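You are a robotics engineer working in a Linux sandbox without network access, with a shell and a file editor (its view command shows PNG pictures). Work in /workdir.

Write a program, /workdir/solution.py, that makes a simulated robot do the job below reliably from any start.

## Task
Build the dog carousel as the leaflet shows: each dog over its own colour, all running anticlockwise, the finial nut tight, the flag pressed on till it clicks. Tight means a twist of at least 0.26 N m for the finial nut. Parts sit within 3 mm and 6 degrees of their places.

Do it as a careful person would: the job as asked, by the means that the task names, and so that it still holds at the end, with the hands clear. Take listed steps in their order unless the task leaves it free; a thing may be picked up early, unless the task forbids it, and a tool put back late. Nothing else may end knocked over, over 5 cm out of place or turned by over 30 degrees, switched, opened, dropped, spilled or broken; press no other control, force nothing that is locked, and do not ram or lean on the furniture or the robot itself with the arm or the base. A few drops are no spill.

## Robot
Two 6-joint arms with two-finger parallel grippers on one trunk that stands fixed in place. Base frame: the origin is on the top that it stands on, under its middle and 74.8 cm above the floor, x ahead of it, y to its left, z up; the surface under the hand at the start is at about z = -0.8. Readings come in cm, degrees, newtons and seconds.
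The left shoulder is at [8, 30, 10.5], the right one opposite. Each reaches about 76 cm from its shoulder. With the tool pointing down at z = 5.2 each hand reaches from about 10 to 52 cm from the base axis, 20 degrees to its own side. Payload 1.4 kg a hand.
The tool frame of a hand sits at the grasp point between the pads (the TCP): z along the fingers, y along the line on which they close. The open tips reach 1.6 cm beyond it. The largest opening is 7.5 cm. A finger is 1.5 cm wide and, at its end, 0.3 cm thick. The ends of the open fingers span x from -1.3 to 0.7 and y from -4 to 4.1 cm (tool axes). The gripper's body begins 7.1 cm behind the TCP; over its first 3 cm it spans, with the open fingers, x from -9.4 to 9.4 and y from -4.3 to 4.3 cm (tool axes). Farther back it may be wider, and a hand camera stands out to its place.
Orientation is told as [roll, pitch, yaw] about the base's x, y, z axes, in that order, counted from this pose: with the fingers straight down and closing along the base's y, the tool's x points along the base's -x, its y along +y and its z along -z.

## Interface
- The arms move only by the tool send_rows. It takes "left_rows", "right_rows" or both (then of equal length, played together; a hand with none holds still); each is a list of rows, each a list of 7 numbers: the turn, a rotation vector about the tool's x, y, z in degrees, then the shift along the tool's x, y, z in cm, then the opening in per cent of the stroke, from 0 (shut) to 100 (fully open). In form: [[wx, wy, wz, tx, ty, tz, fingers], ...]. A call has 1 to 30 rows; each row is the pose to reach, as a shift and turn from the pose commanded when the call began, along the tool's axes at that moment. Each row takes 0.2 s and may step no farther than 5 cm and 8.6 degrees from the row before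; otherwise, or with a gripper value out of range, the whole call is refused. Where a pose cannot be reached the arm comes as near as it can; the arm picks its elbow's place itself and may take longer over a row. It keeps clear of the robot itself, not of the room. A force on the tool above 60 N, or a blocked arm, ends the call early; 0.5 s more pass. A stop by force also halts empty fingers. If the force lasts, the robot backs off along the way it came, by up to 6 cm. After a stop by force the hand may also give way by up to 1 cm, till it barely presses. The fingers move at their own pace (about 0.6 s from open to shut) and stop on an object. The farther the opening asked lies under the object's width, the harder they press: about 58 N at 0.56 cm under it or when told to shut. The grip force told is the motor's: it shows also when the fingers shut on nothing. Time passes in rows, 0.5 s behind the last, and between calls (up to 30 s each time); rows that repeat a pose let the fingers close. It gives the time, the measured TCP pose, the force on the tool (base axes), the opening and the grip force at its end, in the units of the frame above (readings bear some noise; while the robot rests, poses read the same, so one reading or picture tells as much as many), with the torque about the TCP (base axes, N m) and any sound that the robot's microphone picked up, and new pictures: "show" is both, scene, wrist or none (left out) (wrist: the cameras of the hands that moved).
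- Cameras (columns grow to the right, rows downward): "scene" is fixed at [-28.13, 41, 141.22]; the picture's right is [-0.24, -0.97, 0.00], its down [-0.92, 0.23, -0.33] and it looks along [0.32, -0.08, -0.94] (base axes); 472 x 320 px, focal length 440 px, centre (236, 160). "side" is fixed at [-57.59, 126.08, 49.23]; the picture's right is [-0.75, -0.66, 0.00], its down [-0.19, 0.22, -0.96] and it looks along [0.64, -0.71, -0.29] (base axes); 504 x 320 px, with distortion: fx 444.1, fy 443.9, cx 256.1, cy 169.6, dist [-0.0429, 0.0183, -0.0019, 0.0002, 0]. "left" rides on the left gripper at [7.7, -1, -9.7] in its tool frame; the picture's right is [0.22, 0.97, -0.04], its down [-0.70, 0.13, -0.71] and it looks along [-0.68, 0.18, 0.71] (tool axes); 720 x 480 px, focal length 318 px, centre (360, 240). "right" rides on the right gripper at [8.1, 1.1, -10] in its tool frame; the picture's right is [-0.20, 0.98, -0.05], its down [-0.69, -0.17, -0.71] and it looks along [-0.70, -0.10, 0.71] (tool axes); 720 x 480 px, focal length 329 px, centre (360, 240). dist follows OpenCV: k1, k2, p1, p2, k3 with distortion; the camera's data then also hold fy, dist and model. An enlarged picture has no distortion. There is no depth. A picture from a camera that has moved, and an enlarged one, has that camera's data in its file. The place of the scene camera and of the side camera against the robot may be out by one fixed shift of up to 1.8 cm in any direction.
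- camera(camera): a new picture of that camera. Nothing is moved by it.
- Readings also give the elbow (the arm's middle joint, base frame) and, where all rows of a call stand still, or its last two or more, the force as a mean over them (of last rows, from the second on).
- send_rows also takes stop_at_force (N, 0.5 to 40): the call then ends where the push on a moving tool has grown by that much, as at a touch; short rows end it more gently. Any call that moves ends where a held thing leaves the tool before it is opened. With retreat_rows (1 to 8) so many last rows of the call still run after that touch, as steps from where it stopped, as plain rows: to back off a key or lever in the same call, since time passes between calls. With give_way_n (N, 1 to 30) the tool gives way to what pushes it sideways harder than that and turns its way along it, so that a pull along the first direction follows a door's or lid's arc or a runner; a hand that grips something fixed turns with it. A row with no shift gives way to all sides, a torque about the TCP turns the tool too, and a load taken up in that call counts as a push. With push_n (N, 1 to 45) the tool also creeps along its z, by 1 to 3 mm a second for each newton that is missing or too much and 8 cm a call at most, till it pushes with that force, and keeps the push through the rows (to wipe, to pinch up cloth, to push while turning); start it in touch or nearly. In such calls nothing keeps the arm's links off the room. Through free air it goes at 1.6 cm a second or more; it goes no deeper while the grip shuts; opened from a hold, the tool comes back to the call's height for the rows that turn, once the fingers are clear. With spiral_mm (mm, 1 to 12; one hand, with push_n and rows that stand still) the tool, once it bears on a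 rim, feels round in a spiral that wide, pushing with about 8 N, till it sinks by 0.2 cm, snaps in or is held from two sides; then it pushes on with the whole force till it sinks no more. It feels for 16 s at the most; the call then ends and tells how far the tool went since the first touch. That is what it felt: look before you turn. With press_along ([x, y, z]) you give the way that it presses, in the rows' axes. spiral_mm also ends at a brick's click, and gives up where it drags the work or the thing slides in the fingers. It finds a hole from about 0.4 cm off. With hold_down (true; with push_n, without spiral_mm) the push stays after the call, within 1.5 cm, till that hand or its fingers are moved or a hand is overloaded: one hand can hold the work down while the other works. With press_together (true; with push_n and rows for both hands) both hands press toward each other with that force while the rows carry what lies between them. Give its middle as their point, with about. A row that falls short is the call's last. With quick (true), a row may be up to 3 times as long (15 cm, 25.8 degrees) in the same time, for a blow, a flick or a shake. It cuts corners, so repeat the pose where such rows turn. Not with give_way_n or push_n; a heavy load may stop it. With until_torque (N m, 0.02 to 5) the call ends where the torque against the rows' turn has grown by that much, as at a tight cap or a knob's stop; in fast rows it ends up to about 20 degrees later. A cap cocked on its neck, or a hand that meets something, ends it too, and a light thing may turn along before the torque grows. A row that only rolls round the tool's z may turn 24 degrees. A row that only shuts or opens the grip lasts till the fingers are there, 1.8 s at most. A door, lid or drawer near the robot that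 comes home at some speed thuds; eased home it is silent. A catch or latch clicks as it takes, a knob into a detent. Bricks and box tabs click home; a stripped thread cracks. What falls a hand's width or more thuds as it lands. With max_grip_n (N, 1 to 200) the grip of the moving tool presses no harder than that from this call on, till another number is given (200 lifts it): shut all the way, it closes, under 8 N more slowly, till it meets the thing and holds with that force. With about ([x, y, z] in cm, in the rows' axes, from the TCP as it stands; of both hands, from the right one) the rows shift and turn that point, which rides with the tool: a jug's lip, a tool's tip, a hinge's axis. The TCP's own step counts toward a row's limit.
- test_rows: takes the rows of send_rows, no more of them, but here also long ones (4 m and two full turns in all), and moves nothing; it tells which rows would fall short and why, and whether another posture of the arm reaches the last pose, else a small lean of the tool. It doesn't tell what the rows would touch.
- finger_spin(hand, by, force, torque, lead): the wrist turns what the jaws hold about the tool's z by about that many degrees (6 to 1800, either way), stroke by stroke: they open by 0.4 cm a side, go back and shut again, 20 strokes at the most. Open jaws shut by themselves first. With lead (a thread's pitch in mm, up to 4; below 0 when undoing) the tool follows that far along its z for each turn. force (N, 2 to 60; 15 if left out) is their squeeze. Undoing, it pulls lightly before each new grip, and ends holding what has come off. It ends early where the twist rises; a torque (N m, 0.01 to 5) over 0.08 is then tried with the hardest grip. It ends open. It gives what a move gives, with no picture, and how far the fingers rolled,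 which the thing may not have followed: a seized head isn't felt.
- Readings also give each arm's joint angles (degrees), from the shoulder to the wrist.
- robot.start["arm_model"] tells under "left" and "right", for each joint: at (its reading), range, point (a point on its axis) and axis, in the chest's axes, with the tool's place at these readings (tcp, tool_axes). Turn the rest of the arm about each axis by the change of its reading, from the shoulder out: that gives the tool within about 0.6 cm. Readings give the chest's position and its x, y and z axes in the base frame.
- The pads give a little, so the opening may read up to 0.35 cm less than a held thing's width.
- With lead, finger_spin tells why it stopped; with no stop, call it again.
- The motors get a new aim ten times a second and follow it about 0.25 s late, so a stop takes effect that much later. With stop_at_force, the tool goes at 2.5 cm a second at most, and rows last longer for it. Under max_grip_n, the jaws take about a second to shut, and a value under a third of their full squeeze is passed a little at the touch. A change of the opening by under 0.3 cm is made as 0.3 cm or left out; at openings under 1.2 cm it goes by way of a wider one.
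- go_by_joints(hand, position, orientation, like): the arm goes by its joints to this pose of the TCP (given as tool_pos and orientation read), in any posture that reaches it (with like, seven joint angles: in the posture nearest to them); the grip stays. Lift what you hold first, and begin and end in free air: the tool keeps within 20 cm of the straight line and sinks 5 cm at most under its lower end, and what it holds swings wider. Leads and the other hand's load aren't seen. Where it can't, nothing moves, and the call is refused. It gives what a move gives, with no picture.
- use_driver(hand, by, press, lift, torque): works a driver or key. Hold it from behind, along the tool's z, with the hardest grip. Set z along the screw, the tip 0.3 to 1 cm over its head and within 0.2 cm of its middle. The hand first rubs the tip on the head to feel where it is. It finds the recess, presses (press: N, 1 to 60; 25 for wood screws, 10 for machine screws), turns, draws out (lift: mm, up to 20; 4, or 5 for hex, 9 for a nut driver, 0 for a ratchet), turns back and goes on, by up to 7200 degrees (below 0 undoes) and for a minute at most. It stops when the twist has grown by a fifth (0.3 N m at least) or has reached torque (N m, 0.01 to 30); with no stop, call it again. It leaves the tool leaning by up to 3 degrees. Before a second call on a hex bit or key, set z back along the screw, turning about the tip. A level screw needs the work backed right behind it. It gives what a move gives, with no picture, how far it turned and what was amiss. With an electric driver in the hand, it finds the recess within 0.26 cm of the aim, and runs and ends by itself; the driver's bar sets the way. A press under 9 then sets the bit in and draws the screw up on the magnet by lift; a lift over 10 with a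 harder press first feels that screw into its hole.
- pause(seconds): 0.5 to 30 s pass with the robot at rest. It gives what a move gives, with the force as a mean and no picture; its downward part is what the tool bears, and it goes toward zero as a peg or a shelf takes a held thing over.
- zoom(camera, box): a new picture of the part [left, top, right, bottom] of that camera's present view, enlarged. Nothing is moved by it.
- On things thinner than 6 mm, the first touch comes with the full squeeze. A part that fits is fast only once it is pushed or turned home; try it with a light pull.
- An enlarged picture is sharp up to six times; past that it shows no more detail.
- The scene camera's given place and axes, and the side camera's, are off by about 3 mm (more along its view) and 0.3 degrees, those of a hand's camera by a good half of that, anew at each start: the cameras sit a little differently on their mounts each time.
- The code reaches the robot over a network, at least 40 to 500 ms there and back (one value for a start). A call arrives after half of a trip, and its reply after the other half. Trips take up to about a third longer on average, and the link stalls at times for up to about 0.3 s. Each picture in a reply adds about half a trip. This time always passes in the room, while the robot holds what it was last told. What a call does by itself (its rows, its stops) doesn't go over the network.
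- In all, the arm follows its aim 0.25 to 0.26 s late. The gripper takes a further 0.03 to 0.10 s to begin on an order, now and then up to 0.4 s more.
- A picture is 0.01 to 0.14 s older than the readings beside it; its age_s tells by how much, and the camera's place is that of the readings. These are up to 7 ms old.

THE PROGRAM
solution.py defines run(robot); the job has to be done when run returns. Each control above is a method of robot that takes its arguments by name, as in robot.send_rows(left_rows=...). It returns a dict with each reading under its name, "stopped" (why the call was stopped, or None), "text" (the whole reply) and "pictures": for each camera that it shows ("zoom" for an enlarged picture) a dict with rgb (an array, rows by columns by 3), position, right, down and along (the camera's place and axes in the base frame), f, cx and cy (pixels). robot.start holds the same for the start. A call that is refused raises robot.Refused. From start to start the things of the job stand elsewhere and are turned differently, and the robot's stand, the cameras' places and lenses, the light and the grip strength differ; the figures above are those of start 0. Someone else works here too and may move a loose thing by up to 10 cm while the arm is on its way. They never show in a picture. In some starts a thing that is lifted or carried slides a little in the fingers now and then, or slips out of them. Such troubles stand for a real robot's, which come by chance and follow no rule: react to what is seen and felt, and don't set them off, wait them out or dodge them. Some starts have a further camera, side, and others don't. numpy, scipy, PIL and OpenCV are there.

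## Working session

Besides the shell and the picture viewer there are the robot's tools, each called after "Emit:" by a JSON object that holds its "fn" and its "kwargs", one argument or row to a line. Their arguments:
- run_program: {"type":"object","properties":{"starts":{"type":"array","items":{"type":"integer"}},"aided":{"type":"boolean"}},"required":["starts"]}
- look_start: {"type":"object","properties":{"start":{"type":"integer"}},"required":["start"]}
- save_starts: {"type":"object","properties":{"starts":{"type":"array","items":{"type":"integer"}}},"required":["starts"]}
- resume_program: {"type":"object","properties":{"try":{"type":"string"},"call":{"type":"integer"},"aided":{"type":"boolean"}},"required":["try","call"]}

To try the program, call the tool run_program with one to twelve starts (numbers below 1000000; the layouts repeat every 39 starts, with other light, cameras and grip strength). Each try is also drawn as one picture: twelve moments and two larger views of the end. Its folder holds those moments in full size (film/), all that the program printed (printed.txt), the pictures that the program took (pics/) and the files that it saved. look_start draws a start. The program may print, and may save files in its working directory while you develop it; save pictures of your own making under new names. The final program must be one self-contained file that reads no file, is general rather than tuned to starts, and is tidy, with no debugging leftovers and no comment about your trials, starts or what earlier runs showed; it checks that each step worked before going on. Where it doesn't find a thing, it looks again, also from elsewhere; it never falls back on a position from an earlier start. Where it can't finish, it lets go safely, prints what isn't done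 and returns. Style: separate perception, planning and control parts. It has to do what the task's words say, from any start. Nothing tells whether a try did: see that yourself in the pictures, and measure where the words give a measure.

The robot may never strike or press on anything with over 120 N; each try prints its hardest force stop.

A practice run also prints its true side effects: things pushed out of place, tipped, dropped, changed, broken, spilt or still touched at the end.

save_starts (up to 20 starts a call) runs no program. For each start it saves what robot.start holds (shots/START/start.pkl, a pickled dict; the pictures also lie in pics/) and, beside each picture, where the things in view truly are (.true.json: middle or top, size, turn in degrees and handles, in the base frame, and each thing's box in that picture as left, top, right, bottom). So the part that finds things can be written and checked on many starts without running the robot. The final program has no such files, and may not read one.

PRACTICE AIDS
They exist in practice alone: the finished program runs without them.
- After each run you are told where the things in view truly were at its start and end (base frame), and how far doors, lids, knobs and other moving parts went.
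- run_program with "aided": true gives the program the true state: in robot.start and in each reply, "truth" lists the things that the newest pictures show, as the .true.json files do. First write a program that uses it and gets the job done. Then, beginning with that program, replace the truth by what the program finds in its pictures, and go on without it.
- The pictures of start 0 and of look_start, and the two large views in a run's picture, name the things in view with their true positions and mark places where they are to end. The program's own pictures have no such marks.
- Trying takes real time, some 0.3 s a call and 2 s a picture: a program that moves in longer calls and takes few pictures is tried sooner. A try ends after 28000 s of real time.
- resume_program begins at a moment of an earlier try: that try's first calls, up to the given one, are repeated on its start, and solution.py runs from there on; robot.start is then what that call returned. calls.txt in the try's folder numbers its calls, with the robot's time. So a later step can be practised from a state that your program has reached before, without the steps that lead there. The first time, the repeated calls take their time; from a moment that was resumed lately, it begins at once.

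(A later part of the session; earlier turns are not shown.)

```bash
cd /workdir && cat src/o_scout.py src/e_world.py
```

```text
# ======================================================================================
# Control: looking round
# ======================================================================================

class Scout:
    """Moves the cameras so as to learn, and to keep track of, where everything is."""

    def __init__(self, world, eyes, mover):
        self.world, self.eyes, self.mover, self.arms = world, eyes, mover, mover.arms
        self.eyes_on = collections.defaultdict(list)  # for each part, the places from which it has been looked at
        self.random = np.random.default_rng(0)

    def survey(self):
        """Finds the kit, and calibrates both arms against it."""
        for arm in self.arms:
            self.mover.rise(arm)
            arm.open(SLIM)
        if not any(self.eyes.lay_out(*list(self.overviews())[-1]) for _ in range(2)):
            raise Trouble("the deck is not in sight")
        for arm, scale_spread in zip(self.mover.planner.nearest(self.world.deck.where()), (0.007, 0)):
            self.calibrate(arm, scale_spread)
            if not self.undisturbed():
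                self.eyes.find(self.eyes.search(*list(self.overviews())[-1]))
            if not self.world.deck.known():
                raise Trouble("the deck has gone out of sight")
        self.eyes.review()

    def overviews(self):
        """Ever fuller pictures from the scene camera: each time the arms move off what they have hidden so far."""
        eye, view = self.eyes.overhead[:3, 3], None
        spots = np.insert(np.mgrid[9:56:2.0, -38:76:2.0].reshape(2, -1).T, 2, self.world.table, axis=1)
        for _ in range(3):
            for arm in self.arms:
                self.mover.park(arm, lambda joints: screened(eye, spots, arm.body.balls(joints, arm.width, ARM_BLUR)).sum())
            view = self.eyes.scene(view)
            yield view
            spots = spots[screened(eye, spots, np.vstack([arm.spheres(ARM_BLUR) for arm in self.arms]))]
            if len(spots) < 3:
                break

    def calibrate(self, arm, scale_spread):
        """Looks at the kit from those postures that tell the most about the arm."""
        calibration = Calibration(arm, self.world.deck.where()[:3, 3], scale_spread)
        options = list(tour_postures(arm, self.mover.space(arm), self.world))
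        slopes, looks = [calibration.expected(joints)[1] for joints in options], 0
        for _ in range(min(20, len(options))):
            gains = [np.linalg.slogdet(calibration.doubt(slope))[1] - np.abs(joints - arm.joints).max() / 400
                     for joints, slope in zip(options, slopes)]
            best = int(np.argmax(gains)) if looks else 0
            del slopes[best]
            with contextlib.suppress(Trouble):
                self.mover.travel(arm, options.pop(best), wanted=5.0)
                looks += self.eyes.calibrate(calibration)
            if looks >= 11:
                break
        if looks < 3:
            raise Trouble(f"the {arm.name} hand's camera does not make out the kit")
        self.eyes.adopt(calibration)
        self.mover.park(arm)

    def views(self, part, count):
        """Near pictures of a part, and of what it sits on, from new sides."""
        eyes, marks = self.eyes_on[part.parent or part], self.world.outline(part)
        for _ in range(count):
            arm = self.mover.look(marks, eyes[-2:])
            if arm:
                eyes.append(arm.eye())
                around = self.world.outline(part, part.parent or part)
                yield self.eyes.hand(arm, np.vstack([around + 2 * heading(a) for a in range(0, 360, 90)]))

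    def undisturbed(self):
        """Whether the big things on the table still stand where they stood."""
        big = [part for part in self.world.all("deck", "rack", "column", "ceiling", "roof")
               if part.parent is None and part.known()]
        return self.eyes.check(self.eyes.glance(big), big)

    def confirm(self):
        """Looks closely at all that is in doubt. Tells whether it was what it seemed."""
        doubtful = [part for part in self.world.things() if not part.sure]
        for part in filter(Part.known, doubtful):
            if part.parent:
                part.sure = self.seated(part)
            elif pictures := list(self.views(part, 2)):
                self.eyes.identify(part, pictures)
            if part.known() and not part.sure:
                part.lose()
        return all(part.sure for part in doubtful)

    def seated(self, part):
        """Whether a part is seen from any side on its pin or in its hole, at any height."""
        seat, stroke = part.where(), self.world.stroke(part.kind)
        others = [shifted(seat, height * UP) for height in np.arange(0.8, stroke + 0.4, 0.8)]
        others += [seat @ spin(angle) for angle in range(20, 360, 20) if part.kind in DOGS + ("flag",)]
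        for picture in self.views(part, 3):
            if self.eyes.locate(part, [picture]) is not None:
                return True
            if not part.known() or self.eyes.inspect(part, [picture], others):
                return part.known()
        return False

    def audit(self, dogs):
        """Measures from all sides how the mounted dogs are turned."""
        if not self.world.deck.known():
            self.seek(self.world.deck)
        pictures = [picture for dog in dogs for picture in self.views(dog, 1)]
        if not pictures:
            raise Trouble("the carousel cannot be looked at")
        self.eyes.orient(dogs, pictures)
        if self.eyes.locate(self.world.deck, pictures[-2:], 0.6) is None:
            raise Trouble("the carousel is not where it was")
        pictures = [picture for picture in pictures if self.eyes.register(picture, ARM_ERROR / 3)]
        for dog in dogs:
            near = sorted(pictures, key=lambda picture: unit(picture.frame[:3, 3] - dog.where()[:3, 3]) @ dog.where()[:3, 1])
            if near and not self.eyes.inspect(dog, near[:3], [dog.where() @ spin(angle) for angle in (-14, 14)]):
                self.eyes.inspect(dog, near[:3], [dog.where() @ spin(angle) for angle in range(30, 340, 20)])
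        self.eyes.gauge(dogs, pictures)

    def seek(self, part):
        """Looks for whatever is missing, in ever new pictures until this part and the deck are found."""
        world = self.world
        for search in self._searches(part):
            for _ in range(3):
                self.eyes.find(search)
                if self.confirm():
                    break
            if part.known() and world.deck.known():
                return
        missing = world.deck if not world.deck.known() else part.parent or part
        missing.mistaken = []
        raise Trouble(f"the {missing.name} is not to be found")

    def _searches(self, part):
        world, eyes = self.world, self.eyes
        for picture, hidden in self.overviews():
            things = [(thing, picture.project(thing.where()[:3, 3])[0]) for thing in world.on(None) if thing.known()]
            eyes.check(picture, [thing for thing, (x, y) in things
                                 if picture.shows(np.array([x, y])) and not hidden[int(y), int(x)]])
            yield eyes.search(picture, hidden)
        low, high = world.area.min(0) - self.random.uniform(0, 14, 2), world.area.max(0) + 15
        spots = list(np.mgrid[low[0]:high[0]:20, low[1]:high[1]:20].reshape(2, -1).T)
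        first = world.area.mean(0) if part.last is None else part.last[:2, 3]
        for spot in sorted([first] + spots, key=lambda spot: norm(spot - first)):
            marks = np.append(spot, world.table + 1) + [12 * heading(a) for a in range(0, 360, 30)]
            arm = self.mover.look(marks, self.eyes_on[part][-1:])
            if arm:
                self.eyes_on[part].append(arm.eye())
                picture = eyes.hand(arm, marks)
                picture.rest([])
                yield eyes.search(picture)


# ======================================================================================
# Planning: what is known about the work
# ======================================================================================

POLE_FOOT = DECK_TOP - 1.5
CEILING_LEVEL = DECK_TOP + FOOT_HEIGHT + COLUMN_HEIGHT - CEILING_SEAT
NUT_LEVEL = CEILING_LEVEL + CEILING_TOP + HUB_TOP
LEVELS = {  # height over the deck's underside when seated, and when just meeting its pin or hole
    "foot": (DECK_TOP, MAST_TOP), "column": (DECK_TOP + FOOT_HEIGHT, MAST_TOP), "pole": (POLE_FOOT, DECK_TOP),
    "ceiling": (CEILING_LEVEL, MAST_TOP), "roof": (CEILING_LEVEL + CEILING_TOP, MAST_TOP),
    "nut": (NUT_LEVEL, MAST_TOP), "flag": (NUT_LEVEL + NUT_SHOULDER, NUT_LEVEL + NUT_TOP),
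    **dict.fromkeys(DOGS, (POLE_FOOT + BEAD_TOP - DOG_BELLY, POLE_FOOT + POLE_LENGTH - DOG_BELLY)),
}
ORDER = ("foot", "column", *["pole"] * 6, "blue", "green", "yellow", "orange", "red", "purple",
         "ceiling", "roof", "nut", "flag")


@dataclass(eq=False)
class Part:
    """A thing of the kit. frame is relative to parent (deck, rack, arm or nothing), and None while unknown."""
    kind: str
    frame: np.ndarray = None
    parent: object = None
    socket: int = None  # of a pole: where on the deck it goes
    sure: bool = False  # a hand camera has seen it where it is
    done: bool = False
    last: np.ndarray = None  # where it was before it went missing
    mistaken: list = field(default_factory=list)  # places of things that were wrongly taken for it
    failures: list = field(default_factory=list)  # arms and tool poses with which it did not work out

    @property
    def name(self):
        return self.kind + " dog" * (self.kind in DOGS)

    def known(self):
        return self.frame is not None and (not isinstance(self.parent, Part) or self.parent.known())

    def holder(self):
        return self.parent.holder() if isinstance(self.parent, Part) else self.parent

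    def where(self):
        return self.frame if self.parent is None else self.parent.where() @ self.frame

    def presumed(self):
        """Its pose, or the last one if it is missing, or None."""
        if isinstance(self.parent, Part) and not self.known():
            return None if self.parent.last is None else self.parent.last @ self.frame
        return self.where() if self.known() else self.last

    def put(self, frame, parent=None):
        self.frame, self.parent = frame if parent is None else inverse(parent.where()) @ frame, parent

    def lose(self):
        if self.sure or self.parent or self.kind in ("deck", "rack"):
            self.last = self.where()
        else:
            self.mistaken.append(self.where())
        self.frame, self.parent, self.sure, self.done = None, None, False, False


class World:
    def __init__(self, table):
        self.table, self.scale = table, 0.97
        self.deck, self.rack = Part("deck"), Part("rack")
        self.parts = [Part(kind) for kind in ORDER]
        for hole, pole in zip(RACK_HOLES, self.all("pole")):
            pole.frame, pole.parent, pole.sure = pose(hole * self.scale), self.rack, True
        self.fixtures, self.clutter, self.area = [], [], None
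        self.unsettled = False  # something has been moved since the last survey

    def all(self, *kinds):
        return [part for part in [self.deck, self.rack] + self.parts if part.kind in kinds or not kinds]

    def on(self, parent):
        return [part for part in self.all() if part.parent is parent]

    def things(self):
        """Everything with a known place that no hand holds."""
        return [part for part in self.all() if part.known() and part.holder() is None]

    def resize(self, scale):
        for pole in self.on(self.rack):
            pole.frame = scaled(pole.frame, scale / self.scale)
        self.scale = scale

    def built(self, kind=None):
        return [part for part in self.on(self.deck) if kind in (None, part.kind)]

    def blocks(self, without=None):
        """The obstacles. What has gone out of sight may well be where it was."""
        parts = [part for part in self.all() if part is not without and part.holder() is None]
        return self.fixtures + [block for part in parts if (frame := part.presumed()) is not None
                                for block in blocks_of(part.kind, frame, self.scale)]

    def foreseen(self, part):
        """The world as it will be when a part is due, with the deck crept a little towards it."""
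        world, count = copy.copy(self), self.parts.index(part)
        if not all(other.done for other in self.parts[:count] if other.kind != part.kind):
            towards = heading(bearing((part.where() - self.deck.where())[:3, 3]))
            world.deck = Part("deck", shifted(self.deck.where(), 0.5 * towards))
            world.parts = [Part(other.kind) for other in self.parts[:count]] + self.parts[count:]
            for index, other in enumerate(world.parts[:count]):
                other.socket = index % len(DOGS) if other.kind == "pole" else None
                other.put(world.seat(other), world.deck)
        return world

    def outline(self, *parts):
        """Some 25 points along the edges of each part."""
        return np.vstack([place(part.where(), points[::len(points) // 25 + 1] * self.scale)
                          for part, points in ((part, outline_points(part.kind)) for part in parts)])

    def carrier(self, kind):
        """What a part goes onto: a dog's pole, the flag's nut, or else the deck."""
        pins = self.built("nut") if kind == "flag" else [pole for pole in self.built("pole") if DOGS[pole.socket] == kind]
        return pins[0] if pins else self.deck

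    def seat(self, part):
        """Where a part belongs; dogs look anticlockwise."""
        raised = sum(self.height(nut) for nut in self.built("nut")) if part.kind == "flag" else 0.0
        frame = pose(UP * (LEVELS[part.kind][0] * self.scale + raised))
        socket = DOGS.index(part.kind) if part.kind in DOGS else part.socket
        if socket is not None:
            frame = spin(60 * socket) @ pose([RING * self.scale, 0, 0]) @ spin(90) @ frame
        return self.deck.where() @ frame

    def height(self, part):
        """How far a part is above its seat."""
        return part.where()[2, 3] - self.seat(part)[2, 3]

    def skew(self, part):
        """By how much a part is turned from its seat, anticlockwise."""
        return wrap(bearing(part.where()[:3, 0]) - bearing(self.seat(part)[:3, 0]))

    def mount(self, part, height=0.0):
        """Takes a part to be on its pin or in its hole, turned as it is now."""
        part.put(shifted(self.seat(part), height * UP) @ spin(self.skew(part)), self.deck)

    def stroke(self, kind):
        """How far a part goes down from meeting its pin or hole to its seat."""
        return (LEVELS[kind][1] - LEVELS[kind][0]) * self.scale
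```

```bash
cd /workdir && cat src/p_build.py
```

```text
# ======================================================================================
# Control: the job
# ======================================================================================

NOMINAL_TABLE = 0.4
PATIENCE = 16  # attempts for one part
GRIP_FORCE = {"ceiling": 40, "roof": 40, "nut": 45, "flag": 60, "column": 30}
ENTRY = {  # how deep a part creeps at first, and from what depth on its pin or hole holds it
    "foot": (1.8, 1.3), "column": (1.8, 1.3), "pole": (1.4, 0.9), "ceiling": (2.8, 2.3), "roof": (2.8, 2.3),
    "nut": (1.1, 0.35), "flag": (1.0, 0.45), **dict.fromkeys(DOGS, (1.2, 0.8)),
}
HARDEST_GRIP = 200
RUNNING_FORCE, TIGHTENING_FORCES, HARDEST_PUSH = 9, (16, 22, 10), 54  # newtons down the mast
SLANT = 0.25
SNUG_TORQUE, ENOUGH_TORQUE, TIGHT_TORQUE = 0.15, 0.3, 0.38
SKEW_LIMITS = (3.1, 3.4, 3.7, 4.0, 4.4, 4.8)  # round by round, from what angle on a dog is turned straight
SWINGS, NUT_TURNS = (120, 100, 80, 50), 10
MISHAPS = (Trouble, ValueError, IndexError, cv2.error)  # the latter ones: a picture with too little in it to reckon with


class Builder:
    def __init__(self, robot):
        self.arms = [Arm(robot, name) for name in ("left", "right")]
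        self.world = World(NOMINAL_TABLE)
        self.eyes = Eyes(robot, self.world, self.arms)
        self.planner = Planner(self.world, self.arms)
        self.mover = Mover(self.world, self.planner, self.arms)
        self.scout = Scout(self.world, self.eyes, self.mover)
        self.move, self.twist = None, 0.0

    def build(self):
        self.scout.survey()
        for end in ("ceiling", "flag", None):
            self.assemble(end)
            self.trim()

    def assemble(self, end):
        """Mounts part after part. A step that does not work out is planned afresh from what is seen then."""
        attempts = collections.Counter()
        while (due := self.planner.next_part()) and due.kind != end:
            early = (part for part in self.planner.endangered() if attempts[part] < 3)
            part = next(itertools.chain(filter(Part.holder, self.world.parts), early), due)
            attempts[part] += 1
            if attempts[part] > PATIENCE:
                raise Trouble(f"the {part.name} could not be mounted")
            with self.trying(part):
                self.advance(part, part is due)

    def trim(self):
        """Turns those dogs straight that have gone askew on their poles, and gauges all of them again."""
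        dogs = [self.world.built(colour)[0] for colour in DOGS]
        for limit in SKEW_LIMITS:
            with self.trying(self.world.deck):
                for dog in dogs:
                    dog.sure = True
                self.scout.audit(dogs)
                last_move = self.move
                for dog in 2 * dogs:
                    if self.askew(dog, limit) and (move := self.planner.straightening(dog)):
                        with self.trying(dog):
                            self.straighten(dog, self.choose(dog, move))
                if self.world.built("nut") and any(self.askew(dog, max(limit, 4.0)) for dog in dogs):
                    self.swivel(*self.world.built("nut"))
                elif self.move is last_move and all(dog.known() and dog.sure for dog in dogs):
                    return

    def askew(self, part, limit):
        return part.kind in DOGS and part.done and part.known() and abs(self.world.skew(part)) > limit

    @contextlib.contextmanager
    def trying(self, part):
        try:
            yield
        except MISHAPS as trouble:
            print(f"Trying again: {trouble}")
            self.recover(part)

    def advance(self, part, due):
        """Takes the next step with a part."""
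        world = self.world
        if not self.scout.confirm() or world.unsettled or not (part.known() and world.deck.known()):
            world.unsettled = False
            self.scout.seek(part)
        elif part.parent is world.deck:
            {"nut": self.tighten, "flag": self.click}.get(part.kind, self.accept)(part)
            part.done = True
        else:
            held = replace(self.move, hold=part.frame, cost=0.0) if part.holder() else None
            move = self.choose(part, self.planner.move(part, due, held))
            if move.push is not None:
                self.shove(part, move)
                return
            if not held:
                self.take(part, move)
            (self.seat if move.final else self.lay)(part, move)

    def choose(self, part, move):
        if move is None:
            part.sure = False
            raise Trouble(f"the hands have no way to handle the {part.name}")
        self.move = move
        return move

    def recover(self, part):
        """Frees the hands after a step has failed, and takes note of the move and of what has slipped out."""
        if self.move and not self.world.unsettled:
            tool = self.move.target @ inverse(self.move.hold) if part.holder() else self.move.tool
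            part.failures.append((self.move.arm, tool))
        for arm in self.arms:
            with contextlib.suppress(*MISHAPS):
                if part.parent is arm and not arm.holds(self.move.width):
                    self.dropped(part)
                if arm.opening == 0 and not self.world.on(arm) and self.move.push is None:
                    arm.open(self.move.width + LOOSEN_BY)
                self.mover.withdraw(arm)

    def dropped(self, part):
        """A part that slips out over its place may have fallen into it; elsewhere it has to be sought."""
        if self.world.deck.known() and norm((part.where() - self.world.seat(part))[:2, 3]) < 1.0:
            self.world.mount(part)
            part.sure = False
        else:
            part.lose()
            self.world.unsettled = True

    def retire(self):
        """Sets down what is still in a hand, and takes both hands away."""
        for arm in self.arms:
            with contextlib.suppress(*MISHAPS):
                for part in self.world.on(arm):
                    self.lay(part, self.choose(part, self.planner.relay(part, [replace(self.move, hold=part.frame)])))
        for arm in 2 * self.arms:
            with contextlib.suppress(*MISHAPS):
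                self.mover.park(arm)

    def undone(self):
        """What is left of the job."""
        return ([f"mounting the {part.name}" for part in self.world.parts if not part.done]
                + [f"turning the {part.name} straight" for part in self.world.parts if self.askew(part, 6.0)]
                + ["getting the finial nut tight"] * bool(self.twist < ENOUGH_TORQUE))

    def pictures(self, arm, watcher, *parts):
        pictures = [self.eyes.hand(arm)]
        if watcher:
            pictures.append(self.eyes.hand(watcher, self.world.outline(*parts)))
            self.eyes.register(pictures[1], ARM_ERROR)
        return pictures

    def approach(self, part, move):
        """Brings the ready hand high over a part."""
        arm = move.arm
        self.mover.make_room(arm, arm.kinematics.joints(move.tool))
        self.mover.ready(arm, (move.width + OPEN_BY) * (move.push is None))
        tools = [shifted(backed(move.tool, APPROACH), height * UP) for height in range(5)]
        room = np.minimum.accumulate(self.mover.space(arm).tool_clearance(tools, 1.0))
        self.mover.travel(arm, arm.kinematics.joints(tools[(room > room[0] - 0.1).sum() - 1]))

    def aim(self, part, move, watcher=None):
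        """Corrects the move's tool pose by a look at the part."""
        seen = self.eyes.locate(part, self.pictures(move.arm, watcher, part.parent or part, part))
        if seen is None:
            raise Trouble(f"the {part.name} is not where it was")
        if is_round(part.kind, seen) or part in self.world.built("flag"):
            seen = seen @ spin(bearing((move.tool @ move.hold)[:3, 0]) - bearing(seen[:3, 0]))
        distance, angle = gap(seen, move.tool @ move.hold)
        if distance > 1.5 or angle > 15:
            raise Trouble(f"the {part.name} has moved")
        move.tool = seen @ inverse(move.hold)

    def descend(self, part, move, watcher=None):
        self.aim(part, move, watcher)
        move.arm.settle(backed(move.tool, APPROACH), 0.5, pace=1.5, tries=2)
        move.arm.settle(backed(move.tool, 1.6), 0.15, tries=3)
        self.aim(part, move, watcher)
        move.arm.settle(backed(move.tool, 0.35), 0.1, tries=2)

    def grasp(self, part, move, force=None):
        move.arm.settle(move.tool, 0.07, tries=4)
        move.arm.shut(force or GRIP_FORCE.get(part.kind, 22))
        if not move.arm.holds(move.width):
            part.sure = False
            raise Trouble(f"the fingers missed the {part.name}")

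    def take(self, part, move):
        """Picks a part up. A pole is first set upright, lest it jam in the rack."""
        arm = move.arm
        self.approach(part, move)
        if not self.scout.undisturbed():
            self.world.unsettled = True
            raise Trouble("something has been moved")
        self.descend(part, move)
        self.grasp(part, move)
        racked, frame = part.parent is self.world.rack, move.tool @ move.hold
        part.frame, part.parent, part.sure = move.hold, arm, True
        for hand in self.arms:
            hand.clicked = False
        if racked and angle_between(frame[:3, 2], UP) > 1.5:
            arm.settle(turned_about(move.tool, place(frame, 0.75 * UP), swing_onto(frame[:3, 2], UP)), 0.1, tries=3)
        arm.settle(shifted(arm.where(), LIFT * UP), tries=1)
        self.mover.withdraw(arm)

    def shove(self, part, move):
        """Pushes a part along the table, to be sought and taken anew."""
        self.approach(part, move)
        self.descend(part, move)
        move.arm.settle(move.tool, 0.1)
        for far in np.linspace(0, STAND_OFF + SHOVE, 5)[1:]:
            move.arm.settle(shifted(move.tool, far * unit(move.push)), pace=0.4, tries=1)
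        part.put(shifted(part.where(), move.push))
        part.lose()
        self.mover.withdraw(move.arm)

    def lay(self, part, move):
        """Sets a part down on the table, to be taken anew."""
        arm, tool = move.arm, move.target @ inverse(part.frame)
        self.mover.travel(arm, arm.kinematics.joints(shifted(tool, LIFT * UP)))
        arm.settle(shifted(tool, 0.8 * UP), 0.15)
        arm.lower(tool, 0.2)
        arm.open(move.width + LOOSEN_BY)
        frame = part.where()
        part.sure = frame[2, 2] > 0.9
        part.put(levelled(frame, self.world.table) if part.sure else move.target)
        arm.line(shifted(arm.where(), (LIFT + 1) * UP))

    def sight(self, part, move, watcher, doubt):
        """The tool pose with which the held part just meets its pin or hole, and the way up from there."""
        world, carrier = self.world, self.world.carrier(part.kind)
        pictures = self.pictures(move.arm, watcher, part, carrier)
        to_arm = self.eyes.measure(part, pictures, doubt)
        if to_arm is None:
            self.eyes.find_in_hand(part, pictures)
            to_arm = self.eyes.measure(part, pictures, 4.0)
        if to_arm is None:
            world.unsettled, carrier.sure = not self.scout.undisturbed(), False
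            raise Trouble(f"the {part.name} is not seen over its place")
        if gap(part.frame, move.hold)[0] > 1.0 or angle_between(part.frame[:3, 2], move.hold[:3, 2]) > 7:
            raise Trouble(f"the {part.name} has shifted in the fingers")
        seat = world.seat(part)
        if part.kind not in DOGS:
            seat = pose(seat[:3, 3], levelled(inverse(to_arm) @ part.where(), 0)[:3, :3])
        if carrier is not world.deck:
            seat = carrier.where() @ spin(bearing(seat[:3, 0]) - bearing(carrier.where()[:3, 0]))
            seat = seat @ pose((LEVELS[part.kind][0] - LEVELS[carrier.kind][0]) * world.scale * UP)
        entry = to_arm @ seat @ pose(world.stroke(part.kind) * UP)
        return entry @ inverse(part.frame), entry[:3, 2]

    def seat(self, part, move):
        """Threads the held part onto its pin or into its hole, watched by both hand cameras."""
        world, arm, stroke = self.world, move.arm, self.world.stroke(part.kind)
        tool, (creep, held_from) = move.target @ inverse(part.frame), ENTRY[part.kind]
        tools = [shifted(tool, height * UP) for height in (stroke + HOVER, move.drop)]
        tools += clockwise(tool, move.target[:3, 3], [FIRST_TURN] * (part.kind == "nut"))
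        postures, mouth, eyes = arm.kinematics.solve(tools)[0], UP * DOG_BELLY * (part.kind in DOGS), []
        self.mover.travel(arm, postures[0])
        for attempt in range(6):
            if attempt % 3 == 0:
                marks = world.outline(part, world.carrier(part.kind))
                watcher = self.mover.watcher(arm, place(move.target, mouth + (stroke + 0.3) * UP), marks, postures, eyes)
                eyes += [watcher.eye()] if watcher else []
                entry, up = self.sight(part, move, watcher, 1.5)
                arm.settle(shifted(entry, 0.6 * up), 0.1, place(part.frame, mouth))
            entry, up = self.sight(part, move, watcher, 1.0)
            entry = shifted(entry, 0.1 * (attempt % 3 > 0) * heading(135 * attempt))
            arm.settle(shifted(entry, 0.35 * up), 0.08, place(part.frame, mouth))
            depth = creep - arm.lower(shifted(entry, -creep * up))
            if 0.45 < depth < held_from:
                depth = creep - arm.lower(shifted(entry, -creep * up), give=0.8)
            if depth > held_from:
                break
            arm.settle(shifted(entry, 0.6 * up), tries=1)
        else:
            raise Trouble(f"the {part.name} does not go into its place")
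        if part.kind == "nut":
            self.screw(part, arm, FIRST_TURN)
        elif part.kind != "flag":
            arm.lower(shifted(entry, (move.drop - stroke - 0.3 * (move.drop == 0)) * up), 0.5)
        arm.open(move.width + LOOSEN_BY)
        world.mount(part, max(stroke - depth, 0.25) * (part.kind in ("nut", "flag")))
        arm.line(backed(arm.where(), APPROACH) if part.kind == "flag" else shifted(entry, max(HOVER, 4.5 - stroke) * up), 1.5)
        self.verify(part, arm, watcher)

    def verify(self, part, arm, watcher):
        """Makes sure that a part is on its pin or in its hole."""
        if self.eyes.locate(part, self.pictures(arm, watcher, part, self.world.deck), 0.2) is None:
            raise Trouble(f"the {part.name} is not seen in its place")

    def accept(self, part):
        """A part that has stuck on its way down has to be taken off and put on anew."""
        if self.world.height(part) > 0.27:
            part.put(part.where())
            raise Trouble(f"the {part.name} has not slid home")

    def engage(self, part, move, swing=0.0):
        """Brings the fingers to a mounted part. Gives the arm that watches."""
        middle = place(part.where(), middle_of(part.kind))
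        postures = move.arm.kinematics.solve(clockwise(move.tool, middle, [0, swing / 2, swing]))[0]
        marks = self.world.outline(part, *([self.world.deck] if part.kind in DOGS else self.world.built("roof")))
        self.approach(part, move)
        watcher = self.mover.watcher(move.arm, middle, marks, [move.arm.joints, *postures])
        if watcher is None:
            self.mover.make_room(move.arm, postures)
        self.descend(part, move, watcher)
        return watcher

    def straighten(self, dog, move):
        """Turns a dog on its pole with the fingertips, by small steps and a look after each."""
        arm, sense, reach = move.arm, np.sign(self.world.skew(dog)), STAND_OFF - 0.2
        watcher = self.engage(dog, move)
        arm.settle(move.tool, 0.1)
        while (left := sense * self.world.skew(dog)) > 1.3 and reach < STAND_OFF + norm(move.push) + 0.5:
            reach += np.clip(0.015 * left, 0.07, 0.25)
            arm.settle(shifted(move.tool, reach * unit(move.push)), 0.08, tries=2)
            self.verify(dog, arm, watcher)
        arm.line(move.tool)
        arm.line(backed(move.tool, APPROACH))

    def swivel(self, nut):
        """Turns the whole carousel by its tight nut, so that other dogs come within reach."""
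        move, swing = self.planner.turning(nut, SWINGS, 1)
        self.engage(nut, self.choose(nut, move), swing)
        self.grasp(nut, move)
        arm, deck = move.arm, self.world.deck
        arm.follow(arm.kinematics.solve(clockwise(move.tool, nut.where()[:3, 3], np.linspace(0, swing, 15)))[0], 1.5)
        deck.put(deck.where() @ spin(twist(arm.where(), move.tool)[2]))
        arm.open(move.width + OPEN_BY)
        self.mover.withdraw(arm)

    def screw(self, nut, arm, swing):
        """Runs the held nut down, pressing so that the deck stays put. Tells whether it has met resistance."""
        angles = [0, 1, 2.5, 6, *np.linspace(12, swing - 7, int(swing / 8) - 1), swing - 2, swing]
        tools = clockwise(arm.where(), nut.where()[:3, 3], angles)
        arm.press(tools[:3], RUNNING_FORCE * np.array([0.5, 1, 1]))
        if arm.twist() < SNUG_TORQUE and arm.press(tools[3:], RUNNING_FORCE, until_torque=SNUG_TORQUE):
            return True
        snug = arm.twist() > SNUG_TORQUE
        arm.ease(RUNNING_FORCE)
        return snug

    def wrench(self, nut, arm, swing, force):
        """Turns the held nut on by small steps until it is tight or something slips. Gives the twist that it bore."""
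        start, axis, angle, twists = arm.where(), nut.where()[:3, 3], 0.0, [0.0] * 3
        arm.press([start] * 4, np.linspace(0, force, 5)[1:])
        while angle < swing and np.mean(twists[-3:]) < TIGHT_TORQUE and min(twists[-12:]) < SNUG_TORQUE:
            angle += np.clip(7 * (TIGHT_TORQUE - twists[-1]), 0.5, 2.5)
            if arm.press(clockwise(start, axis, [angle]), force):
                raise Trouble(f"the {arm.name} arm was stopped")
            twists.append(arm.twist())
        arm.ease(force)
        return max(np.mean(twists[-count:]) - 0.04 / count for count in (3, 6, 10))

    def tighten(self, nut):
        """Runs the nut down stroke by stroke, then tightens it."""
        move, swing = self.planner.turning(nut, SWINGS, TIGHTENING_FORCES[0])
        watcher = self.engage(nut, self.choose(nut, move), swing)
        arm, forces, snug = move.arm, list(2 * TIGHTENING_FORCES), False
        for _ in range(int(NUT_TURNS * 360 / swing) + len(forces)):
            self.grasp(nut, move, snug and HARDEST_GRIP)
            if snug:
                self.twist = self.wrench(nut, arm, swing, forces[0])
                snug = self.twist > SNUG_TORQUE
                del forces[:int(snug)]
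            else:
                snug = self.screw(nut, arm, swing)
            arm.open(move.width + OPEN_BY)
            if self.twist > ENOUGH_TORQUE or not forces:
                break
            turned = -twist(arm.where(), move.tool)[2]
            self.mover.go(arm, arm.kinematics.solve(clockwise(move.tool, nut.where()[:3, 3], np.linspace(turned, 0, 15)))[0])
            self.aim(nut, move, watcher)
        else:
            raise Trouble("the finial nut does not get tight")
        self.mover.withdraw(arm)
        self.verify(nut, arm, watcher)
        if self.world.height(nut) > 0.35:
            self.twist = 0.0
            raise Trouble("the finial nut is stiff before it is down")

    def push(self, arm):
        """Presses down ever harder till something clicks or slips; a little along the fingers, to spare the wrist."""
        start = arm.where()
        way = start[:3, 2] * [SLANT, SLANT, 0] - UP
        for force in range(3, HARDEST_PUSH + 1, 3):
            if arm.press([start] * 2, [force - 1.5, force], way):
                return
            if arm.clicked or gap(start, arm.where())[0] > 1.2 + 0.03 * force:
                break
        arm.ease(force, way)

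    def click(self, flag):
        """Takes the flag that sits loose on its peg by the foot of its staff, and presses it home."""
        if any(arm.clicked for arm in self.arms):
            return
        moves = (self.planner.turning(flag, [0], share * HARDEST_PUSH)[0] for share in (0.65, 0.45, 0.25))
        move = self.choose(flag, next(filter(None, moves), None))
        arm = move.arm
        watcher = self.engage(flag, move)
        tips, foot = place(move.tool, FINGER_TIPS), place(move.tool @ move.hold, (CAP_HEIGHT * self.world.scale + 0.5) * UP)
        arm.settle(shifted(move.tool, foot - np.average(tips, 0, np.exp(5 * (foot[2] - tips[:, 2])))), 0.07, tries=4)
        arm.shut(HARDEST_GRIP)
        self.push(arm)
        arm.open(move.width + OPEN_BY)
        self.mover.withdraw(arm)
        if not arm.clicked:
            self.verify(flag, arm, watcher)
            raise Trouble("the flag has not clicked")


def run(robot):
    builder = Builder(robot)
    try:
        builder.build()
    except (*MISHAPS, robot.Refused) as trouble:
        print(f"Giving up: {trouble}")
    builder.retire()
    undone = builder.undone()
    print("Not done: " + ", ".join(undone) if undone else "The carousel is built.")
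```

```bash
cd /workdir && cat src/c_vision.py
```

```text
# ======================================================================================
# Perception: taking pictures and measuring with them
# ======================================================================================

SEARCH_ORDER = ("deck", "ceiling", "roof", "column", "rack", "foot", *DOGS, "nut", "flag", "pole")
ARM_ERROR = np.array([0.3, 0.3, 0.3, 0.2, 0.2, 0.2])
VIEW_ERROR = np.array([0.4, 0.4, 1.0, 0.5, 0.5, 0.5])
ARM_BLUR = 2.5  # by so much an arm that is not calibrated may hide more than its readings say
GRIP_PLAY = np.array([1.0, 2.0, 1.0, 0.12, 0.08, 0.12])
GRIP_SLIDE = np.array([3.0, 12.0, 3.0, 0.7, 0.15, 0.7])
SEAT_PLAY = {"pole": [1.5, 1.5, 0, 0.04, 0.04, 0.1], "flag": [3, 3, 10, 0.04, 0.04, 0.2],
             **dict.fromkeys(DOGS, [2, 2, 6, 0.12, 0.12, 0.2])}
SNUG = [0.3, 0.3, 0, 0.03, 0.03, 0.2]
SEEN, CLEARLY_SEEN = 0.33, 0.7  # shares of the edges of a thing that are found in a picture


class Calibration:
    """Kalman filter for what an arm's readings leave out: joint offsets, base shift, camera shift, survey scale."""

    def __init__(self, arm, pivot, scale_spread):
        self.arm, self.pivot, self.state = arm, pivot, np.zeros(13)
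        self.covariance = np.diag([1, 1, 1, 4, 3, 4.5, 1.5, 1.5, 1, 0.17, 0.17, 0.17, scale_spread]) ** 2

    def _tool(self, state, joints):
        tool = shifted(self.arm.nominal.forward(joints + state[:6]) @ pose(state[9:12]), state[6:9])
        return shifted(tool, state[12] * (tool[:3, 3] - self.pivot))

    def expected(self, joints):
        """The tool pose that the hand camera should tell, and its derivative by the state."""
        tool = self._tool(self.state, joints)
        return tool, np.stack([twist(self._tool(self.state + e, joints), tool) * 1e3 for e in np.eye(13) / 1e3], 1)

    def doubt(self, slope):
        return slope @ self.covariance @ slope.T + np.diag(ARM_ERROR ** 2)

    def update(self, joints, seen, information):
        tool, slope = self.expected(joints)
        gain = self.covariance @ slope.T @ np.linalg.inv(self.doubt(slope) + np.linalg.inv(information + 1e-3 * np.eye(6)))
        self.state = self.state + gain @ twist(seen, tool)
        self.covariance = self.covariance - gain @ slope @ self.covariance
        self.arm.kinematics.offsets = self.state[:6]
        self.arm.kinematics.base = self.arm.nominal.base + self.state[6:9]


class Eyes:
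    def __init__(self, robot, world, arms):
        self.robot, self.world, self.arms = robot, world, arms
        self.cameras = robot.start["pictures"]
        scene = self.cameras["scene"]
        self.overhead = Picture.told(scene)
        self.palettes = {"scene": Palette.from_whites(scene["rgb"]), **{arm.name: Palette() for arm in arms}}
        self.table_colours = {arm.name: np.zeros((0, 3)) for arm in arms}
        self.album = []

    def scene(self, earlier=None):
        """A sharp picture from the scene camera and the mask of what the arms hide; earlier fills that in."""
        whole = self.robot.camera(camera="scene")["pictures"]["scene"]
        height, width = np.array(whole["rgb"].shape[:2]) / 3
        tiles = [self._zoom("scene", [x * width, y * height, (x + 1) * width, (y + 1) * height])
                 for x in range(3) for y in range(3)]
        picture = Picture(stitched(whole, tiles, 3), self.palettes["scene"], self.overhead)
        hidden = covered(picture, np.vstack([arm.spheres(ARM_BLUR) for arm in self.arms]))
        if earlier:
            other, other_hidden = earlier
            both, fill = ~hidden & ~other_hidden, hidden & ~other_hidden
            picture.rgb[fill] = other.rgb[fill] * np.median((picture.rgb[both] + 1) / (other.rgb[both] + 1), 0)
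            hidden &= other_hidden
        return picture, hidden

    def hand(self, arm, around=None):
        """A picture from a hand camera, enlarged to show just the given points."""
        tool = arm.where()
        if around is None:
            data = self.robot.camera(camera=arm.name)["pictures"][arm.name]
        else:
            data = self._enlarged(arm.name, tool @ arm.lens, around)
        screen = np.vstack([other.screen() for other in self.arms])
        return Picture(data, self.palettes[arm.name], tool @ arm.lens, [Link(tool[:3, 3], ARM_ERROR)], screen)

    def glance(self, parts):
        """A picture from the scene camera, enlarged to show just these things."""
        data = self._enlarged("scene", self.overhead, self.world.outline(*parts))
        screen = np.vstack([arm.screen(1.5) for arm in self.arms])
        link = Link(parts[0].where()[:3, 3], [0.1, 0.1, 0.1, 0.15, 0.15, 0])
        return Picture(data, self.palettes["scene"], self.overhead, [link], screen)

    def _enlarged(self, camera, frame, points):
        whole, local = self.cameras[camera], place(inverse(frame), points)
        centre = np.array([whole["cx"], whole["cy"]], float)
        flat = np.clip(whole["f"] * local[:, :2] / np.maximum(local[:, 2:], 0.1) / centre, -1, 1)
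        half = np.clip(np.ptp(flat, axis=0).max() / 2 + 0.03, 1 / 6, 0.99)
        middle = 1 + np.clip((flat.min(0) + flat.max(0)) / 2, half - 1, 1 - half)
        return self._zoom(camera, [*(middle - half) * centre, *(middle + half) * centre])

    def _zoom(self, camera, box):
        return self.robot.zoom(camera=camera, box=[float(v) for v in box])["pictures"]["zoom"]

    def figures(self, links):
        """Figures of all known parts. links maps parts and arms to their links; what they move is fitted."""
        return {part: Figure(part.kind, part.where(), self.world.scale, links.get(part.parent, []) + links.get(part, []),
                             part in links or part.parent in links)
                for part in self.world.all() if part.known()}

    def lay_out(self, picture, hidden):
        """Finds the deck, the table's colour, the leaflets, the loose parts and what else lies about."""
        world = self.world
        deck = Search(picture, world.table, (5, -40), (65, 85), hidden).deck(world.scale, 0.03)
        if deck is None:
            return False
        world.deck.put(deck.now())
        world.resize(deck.size())
        middle = deck.now()[:3, 3]
        before = middle + [r * heading(a) for r in range(9, 24, 2) for a in range(90, 271, 6)]
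        colours = picture.sample(picture.project(before)[0][None])[0]
        picture.palette.table = np.median(colours[np.argsort(hue_of(colours)[1])[len(colours) // 4:]], 0)
        search = self.search(picture, hidden)
        world.fixtures, unseen = search.leaflets(middle)
        self.find(search)
        world.clutter = [search.clutter(), *unseen]
        world.area = cv2.convexHull(np.float32([part.where()[:2, 3] + 4 * heading(a)[:2]
                                                for part in world.things() for a in range(0, 360, 45)]))[:, 0]
        return True

    def search(self, picture, hidden=None):
        middle = self.world.deck.where()[:2, 3] if self.world.area is None else self.world.area.mean(0)
        if hidden is None:
            hidden = covered(picture, np.vstack([arm.screen(0) for arm in self.arms]))
        search = Search(picture, self.world.table, middle - [55, 60], middle + [35, 60], hidden)
        search.walls = self.world.fixtures
        return search

    def find(self, search):
        """Looks for the things whose places are unknown: on the table, and on the deck if they were over it."""
        world = self.world
        search.take(self.figures({}).values())
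        for part in [part for kind in SEARCH_ORDER for part in world.all(kind) if part.frame is None]:
            if part is world.deck:
                figure = self._find_deck(search)
            elif part is world.rack:
                holes = [pole.frame[:3, 3] / world.scale for pole in world.on(part)]
                figure = holes and search.rack(world.scale, np.array(holes))
            else:
                fell = part.last is not None and part.last[2, 3] > world.table + DECK_TOP
                levels = world.table + world.scale * np.array([0, DECK_TOP][:1 + fell])
                figure = next(filter(None, (search.part(part.kind, world.scale, level, part.mistaken, part.last)
                                            for level in levels)), None)
            if figure:
                part.put(figure.now())
                search.take(f for f in self.figures({part: []}).values() if f.fitted)

    def _find_deck(self, search):
        world = self.world
        lids = world.built("roof") or world.built("ceiling")
        if not lids:
            return search.deck(world.scale, 0)
        lid = search.part(lids[0].kind, world.scale, world.table + lids[0].frame[2, 3])
        return lid and Figure("deck", pose([*lid.now()[:2, 3], world.table], world.deck.last[:3, :3]), world.scale)

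    def check(self, picture, parts):
        """Forgets the places of those things that a picture should show but does not. Tells whether all are there."""
        gone = False
        for part in [part for part in parts if part is not self.world.rack or self.world.on(part)]:
            figures = self.figures({part: [sliding(part.kind, part.where(), self.world.scale, 2, 0.2)]}).values()
            fit = Fit([picture], list(figures))
            fit.set_state(0 * fit.state())
            fit.refine((4, 2.5))
            if sum(figure.expected for figure in figures) > 25 and support_of(figures) < 0.6 * SEEN:
                part.lose()
                gone = True
        return not gone

    def calibrate(self, calibration):
        """Takes one look with a hand camera at the known things, and learns from it where the hand truly is."""
        arm = calibration.arm
        tool, slope = calibration.expected(arm.joints)
        picture = self.hand(arm)
        picture.frame, picture.links = tool @ arm.lens, [Link(tool[:3, 3], np.linalg.cholesky(1.5 * calibration.doubt(slope)))]
        self._balance(arm, picture)
        figures = list(self.figures({part: [] for part in self.world.on(None) if part is not self.world.rack}).values())
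        Fit([picture], figures).explore(5, 1500).refine((10, 6, 4))
        tool, loose = moved(tool, picture.links), 10 * ARM_ERROR
        picture.rest([Link(tool[:3, 3], loose)])
        fit = Fit([picture], figures).refine((4, 3, 2.5))
        but_one = sorted(figures, key=lambda figure: figure.expected - figure.found)[:-1]
        if not any(sum(figure.found for figure in some) >= 80 and support_of(some) > least
                   for some, least in ((figures, 0.5), (but_one, CLEARLY_SEEN))):
            return False
        calibration.update(arm.joints, moved(tool, picture.links), fit.information / np.outer(loose, loose))
        picture.rest([])
        self.album.append(picture)
        return True

    def _balance(self, arm, picture):
        """Sets a hand camera's colour balance so that the table looks as it does to the scene camera."""
        clutter, table = self.world.clutter[0], self.palettes["scene"].table
        pixels, depth = picture.project(clutter.plan.point(np.argwhere(clutter.apart > 3)[::7], self.world.table))
        raw = picture.sample(pixels[None])[0][picture.shows(pixels) & (depth > 3)] / picture.palette.gain
        raw = raw[(raw.max(1) > 0.55 * picture.level) & (raw.max(1) < 250)]
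        seen = self.table_colours[arm.name] = np.vstack([self.table_colours[arm.name], raw / raw.sum(1, keepdims=True)])
        if len(seen) > 20:
            palette = self.palettes[arm.name] = Palette(table / np.median(seen, 0), table)
            picture.rgb, picture.palette = picture.rgb * palette.gain / picture.palette.gain, palette

    def adopt(self, calibration):
        """Takes over the camera shift and the true scale that a calibration has found."""
        factor, pivot = 1 / (1 + calibration.state[12]), calibration.pivot

        def true(frame):
            return shifted(frame, (factor - 1) * (frame[:3, 3] - pivot))

        calibration.arm.lens = shifted(calibration.arm.lens, calibration.state[9:12])
        self.overhead = true(self.overhead)
        self.world.resize(self.world.scale * factor)
        for item in self.album + [part for part in self.world.on(None) if part.known()]:
            item.frame = true(item.frame)

    def review(self):
        """Makes the loose parts' poses exact with the pictures of the calibration, which show them from many sides."""
        for part in self.world.on(None):
            views = [(p, *p.project(part.where()[:3, 3])) for p in self.album if part.known()]
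            near = sorted((view for view in views if view[0].shows(view[1], 25) and view[2] > 5), key=lambda v: v[2])
            if near:
                self.identify(part, [view[0] for view in near[:5]])
        self.album = []

    def identify(self, part, pictures):
        """Settles from near views whether a thing on the table is the part, and how it lies."""
        frame, scale = part.where(), self.world.scale
        guesses = self._headings(part)
        if part is self.world.rack:
            guesses += [frame @ pose(RACK_PITCH * scale * heading(angle)) for angle in range(0, 360, 90)]
        support = self._refit(part, guesses, pictures, 0.25)
        if part in self.world.parts and (support < 0.55 or frame[2, 2] < 0.95):
            spot = pictures[0].project(place(frame, middle_of(part.kind) * scale))[0]
            on_deck = self.world.outline(part)[:, 2].min() > self.world.table + DECK_TOP / 2
            level = self.world.table + on_deck * DECK_TOP * scale
            guesses = [part.where()] + [g for _, g in self.search(pictures[0]).guesses(part.kind, scale, [spot], level)[:4]]
            support = self._refit(part, guesses, pictures, 0.25)
        if part is self.world.rack and [pole for pole in self.world.on(part) if self.inspect(pole, pictures)]:
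            support = self._refit(part, [part.where()], pictures, 0.25)
        part.sure = support > SEEN

    def locate(self, part, pictures, doubt=0.4):
        """The pose of a part in terms of the arm that took the first picture, or None if it is not where it was."""
        base = part.parent or part
        if self._refit(base, [base.where()], pictures, doubt) < SEEN:
            if len(pictures) > 1:
                return self.locate(part, pictures[:1], doubt)
            base.lose()
            return None
        if part.parent and not self.inspect(part, pictures):
            part.sure = False
            return None
        return inverse(pictures[0].links[0].motion()) @ part.where()

    def inspect(self, part, pictures, guesses=()):
        """Measures how a part sits on the deck or in the rack. Tells whether it was seen."""
        links = functools.partial(self._play, part)
        support, figures = self._fit(part, [part.where(), *guesses], pictures, links, 1)
        if support > SEEN:
            self._take_over(figures, links(part.where()))
        return support > SEEN

    def gauge(self, dogs, pictures):
        """Fits the mounted dogs, their poles and the cameras together."""
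        links = {part: links for dog in dogs for part, links in self._play(dog, dog.where()).items()}
        for picture in pictures:
            picture.rest([Link(self.world.deck.where()[:3, 3], VIEW_ERROR)])
        figures = self.figures(links)
        Fit(pictures, list(figures.values())).refine()
        self._take_over(figures, links)

    def orient(self, dogs, pictures):
        """Finds by the colours of the mounted dogs whether the deck has turned far."""
        deck, angles, score = self.world.deck, np.arange(-180, 180, 3), 0.0
        for dog, picture in itertools.product(dogs, pictures):
            body = place(dog.frame, np.linspace([-1.5, 0, 1.5], [1.5, 0, 1.5], 9) * self.world.scale)
            pixels = picture.project(np.array([place(deck.where() @ spin(angle), body) for angle in angles]))[0]
            like = picture.palette.likeness(PAINT[dog.kind], *picture.colours(picture.sample(pixels)))
            score = score + (like * picture.shows(pixels)).mean(1) ** 2
        deck.put(deck.where() @ spin(angles[score.argmax()] * (abs(angles[score.argmax()]) > 6)))

    def register(self, picture, spread):
        """Corrects a picture's camera pose by the deck, leaving it this spread. Tells whether it shows the deck."""
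        deck, pivot = self.world.deck, picture.links[0].pivot
        picture.links = [Link(deck.where()[:3, 3], VIEW_ERROR)]
        shown = self._fit(deck, [deck.where()], [picture], lambda _: {deck: []}, 5)[0] > SEEN
        picture.frame, picture.links = picture.now() if shown else picture.frame, [Link(pivot, spread)]
        return shown

    def measure(self, part, pictures, doubt):
        """Fits the held part and the deck together. Gives the motion from there to the arm's terms, or None."""
        world, arm, carrier = self.world, part.parent, self.world.carrier(part.kind)

        def links(_):
            return {carrier: self._play(carrier, carrier.where())[carrier], arm: pictures[0].links,
                    world.deck: [sliding("deck", world.deck.where(), world.scale, 1.5 * doubt, 0.15 * doubt)],
                    part: [Link.along(arm.where() @ pose(PAD), doubt * GRIP_PLAY)]}

        support, figures = self._fit(part, self._headings(part)[:1 + (doubt > 1)], pictures, links, 3)
        whole = support_of([figures[thing] for thing in [world.deck, *world.built()]])
        if min(support, whole, 1.5 * figures[carrier].support()) < SEEN:
            return None
        to_arm = inverse(pictures[0].links[0].motion())
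        part.put(to_arm @ figures[part].now(), arm)
        self._take_over(figures, [world.deck, carrier])
        return to_arm

    def find_in_hand(self, part, pictures):
        """Fits by itself a held part that may have slid far in the fingers."""
        arm = part.parent

        def links(_):
            return {arm: pictures[0].links, part: [Link.along(arm.where() @ pose(PAD), GRIP_SLIDE)]}

        support, figures = self._fit(part, self._headings(part), pictures, links, 5)
        if support > SEEN:
            part.put(inverse(pictures[0].links[0].motion()) @ figures[part].now(), arm)

    def _play(self, part, frame):
        """The links for a part that sits on another. A dog leans with its pole."""
        links = {part.parent: [], part: [Link(frame[:3, 3], SEAT_PLAY.get(part.kind, SNUG))]}
        if part.kind in DOGS:
            pole = self.world.carrier(part.kind)
            links[pole] = self._play(pole, pole.where())[pole]
            links[part] = links[pole] + links[part]
        return links

    @staticmethod
    def _take_over(figures, parts):
        for part in parts:
            part.put(figures[part].now(), part.parent)

    def _headings(self, part):
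        """The part's pose, and for a dog also the pose with head and tail exchanged."""
        middle = middle_of(part.kind) * self.world.scale
        return [part.where()] + [part.where() @ turned_about(np.eye(4), middle, 180 * UP)] * (part.kind in DOGS)

    def _refit(self, part, guesses, pictures, doubt):
        """Fits a thing on the table anew. Gives the share of its edges that were found."""
        def links(frame):
            angle = 50 * doubt / max(SHAPES[part.kind][0][0].bound, 2.5)
            return {part: [sliding(part.kind, frame, self.world.scale, angle, doubt)]}

        support, figures = self._fit(part, guesses, pictures, links, 3)
        if support > SEEN:
            part.put(figures[part].now())
        return support

    def _fit(self, part, guesses, pictures, links, rounds):
        """Fits a part from several guesses of its pose. Gives the support and the figures of the best fit.

        Where the fit is poor it is tried anew without a search, then with one for the part alone, then with its hand.
        """
        results, frame = [], part.frame
        retries = [(guesses[0], 0, depth) for depth in range(1 + bool(part.parent) + bool(part.holder()))]
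        for guess, roaming, depth in [(guess, rounds, 0) for guess in guesses] + retries:
            if not roaming and max(result[0] for result in results) > CLEARLY_SEEN:
                break
            part.put(guess, part.parent)
            figures = self.figures(links(guess))
            fit = Fit(pictures, list(figures.values()))
            fit.set_state(0 * fit.state())
            fit.explore(roaming, 500).refine()
            if depth:
                fit.explore(4, 500 * depth, figures[part].links[-depth:]).refine()
            support = support_of([figures[thing] for thing in [part] + self.world.on(part)])
            results.append((support - 0.05 * (guess is not guesses[0]), figures, fit, fit.state()))
        support, figures, fit, state = max(results, key=lambda result: result[0])
        fit.set_state(state)
        part.frame = frame
        return support, figures
```

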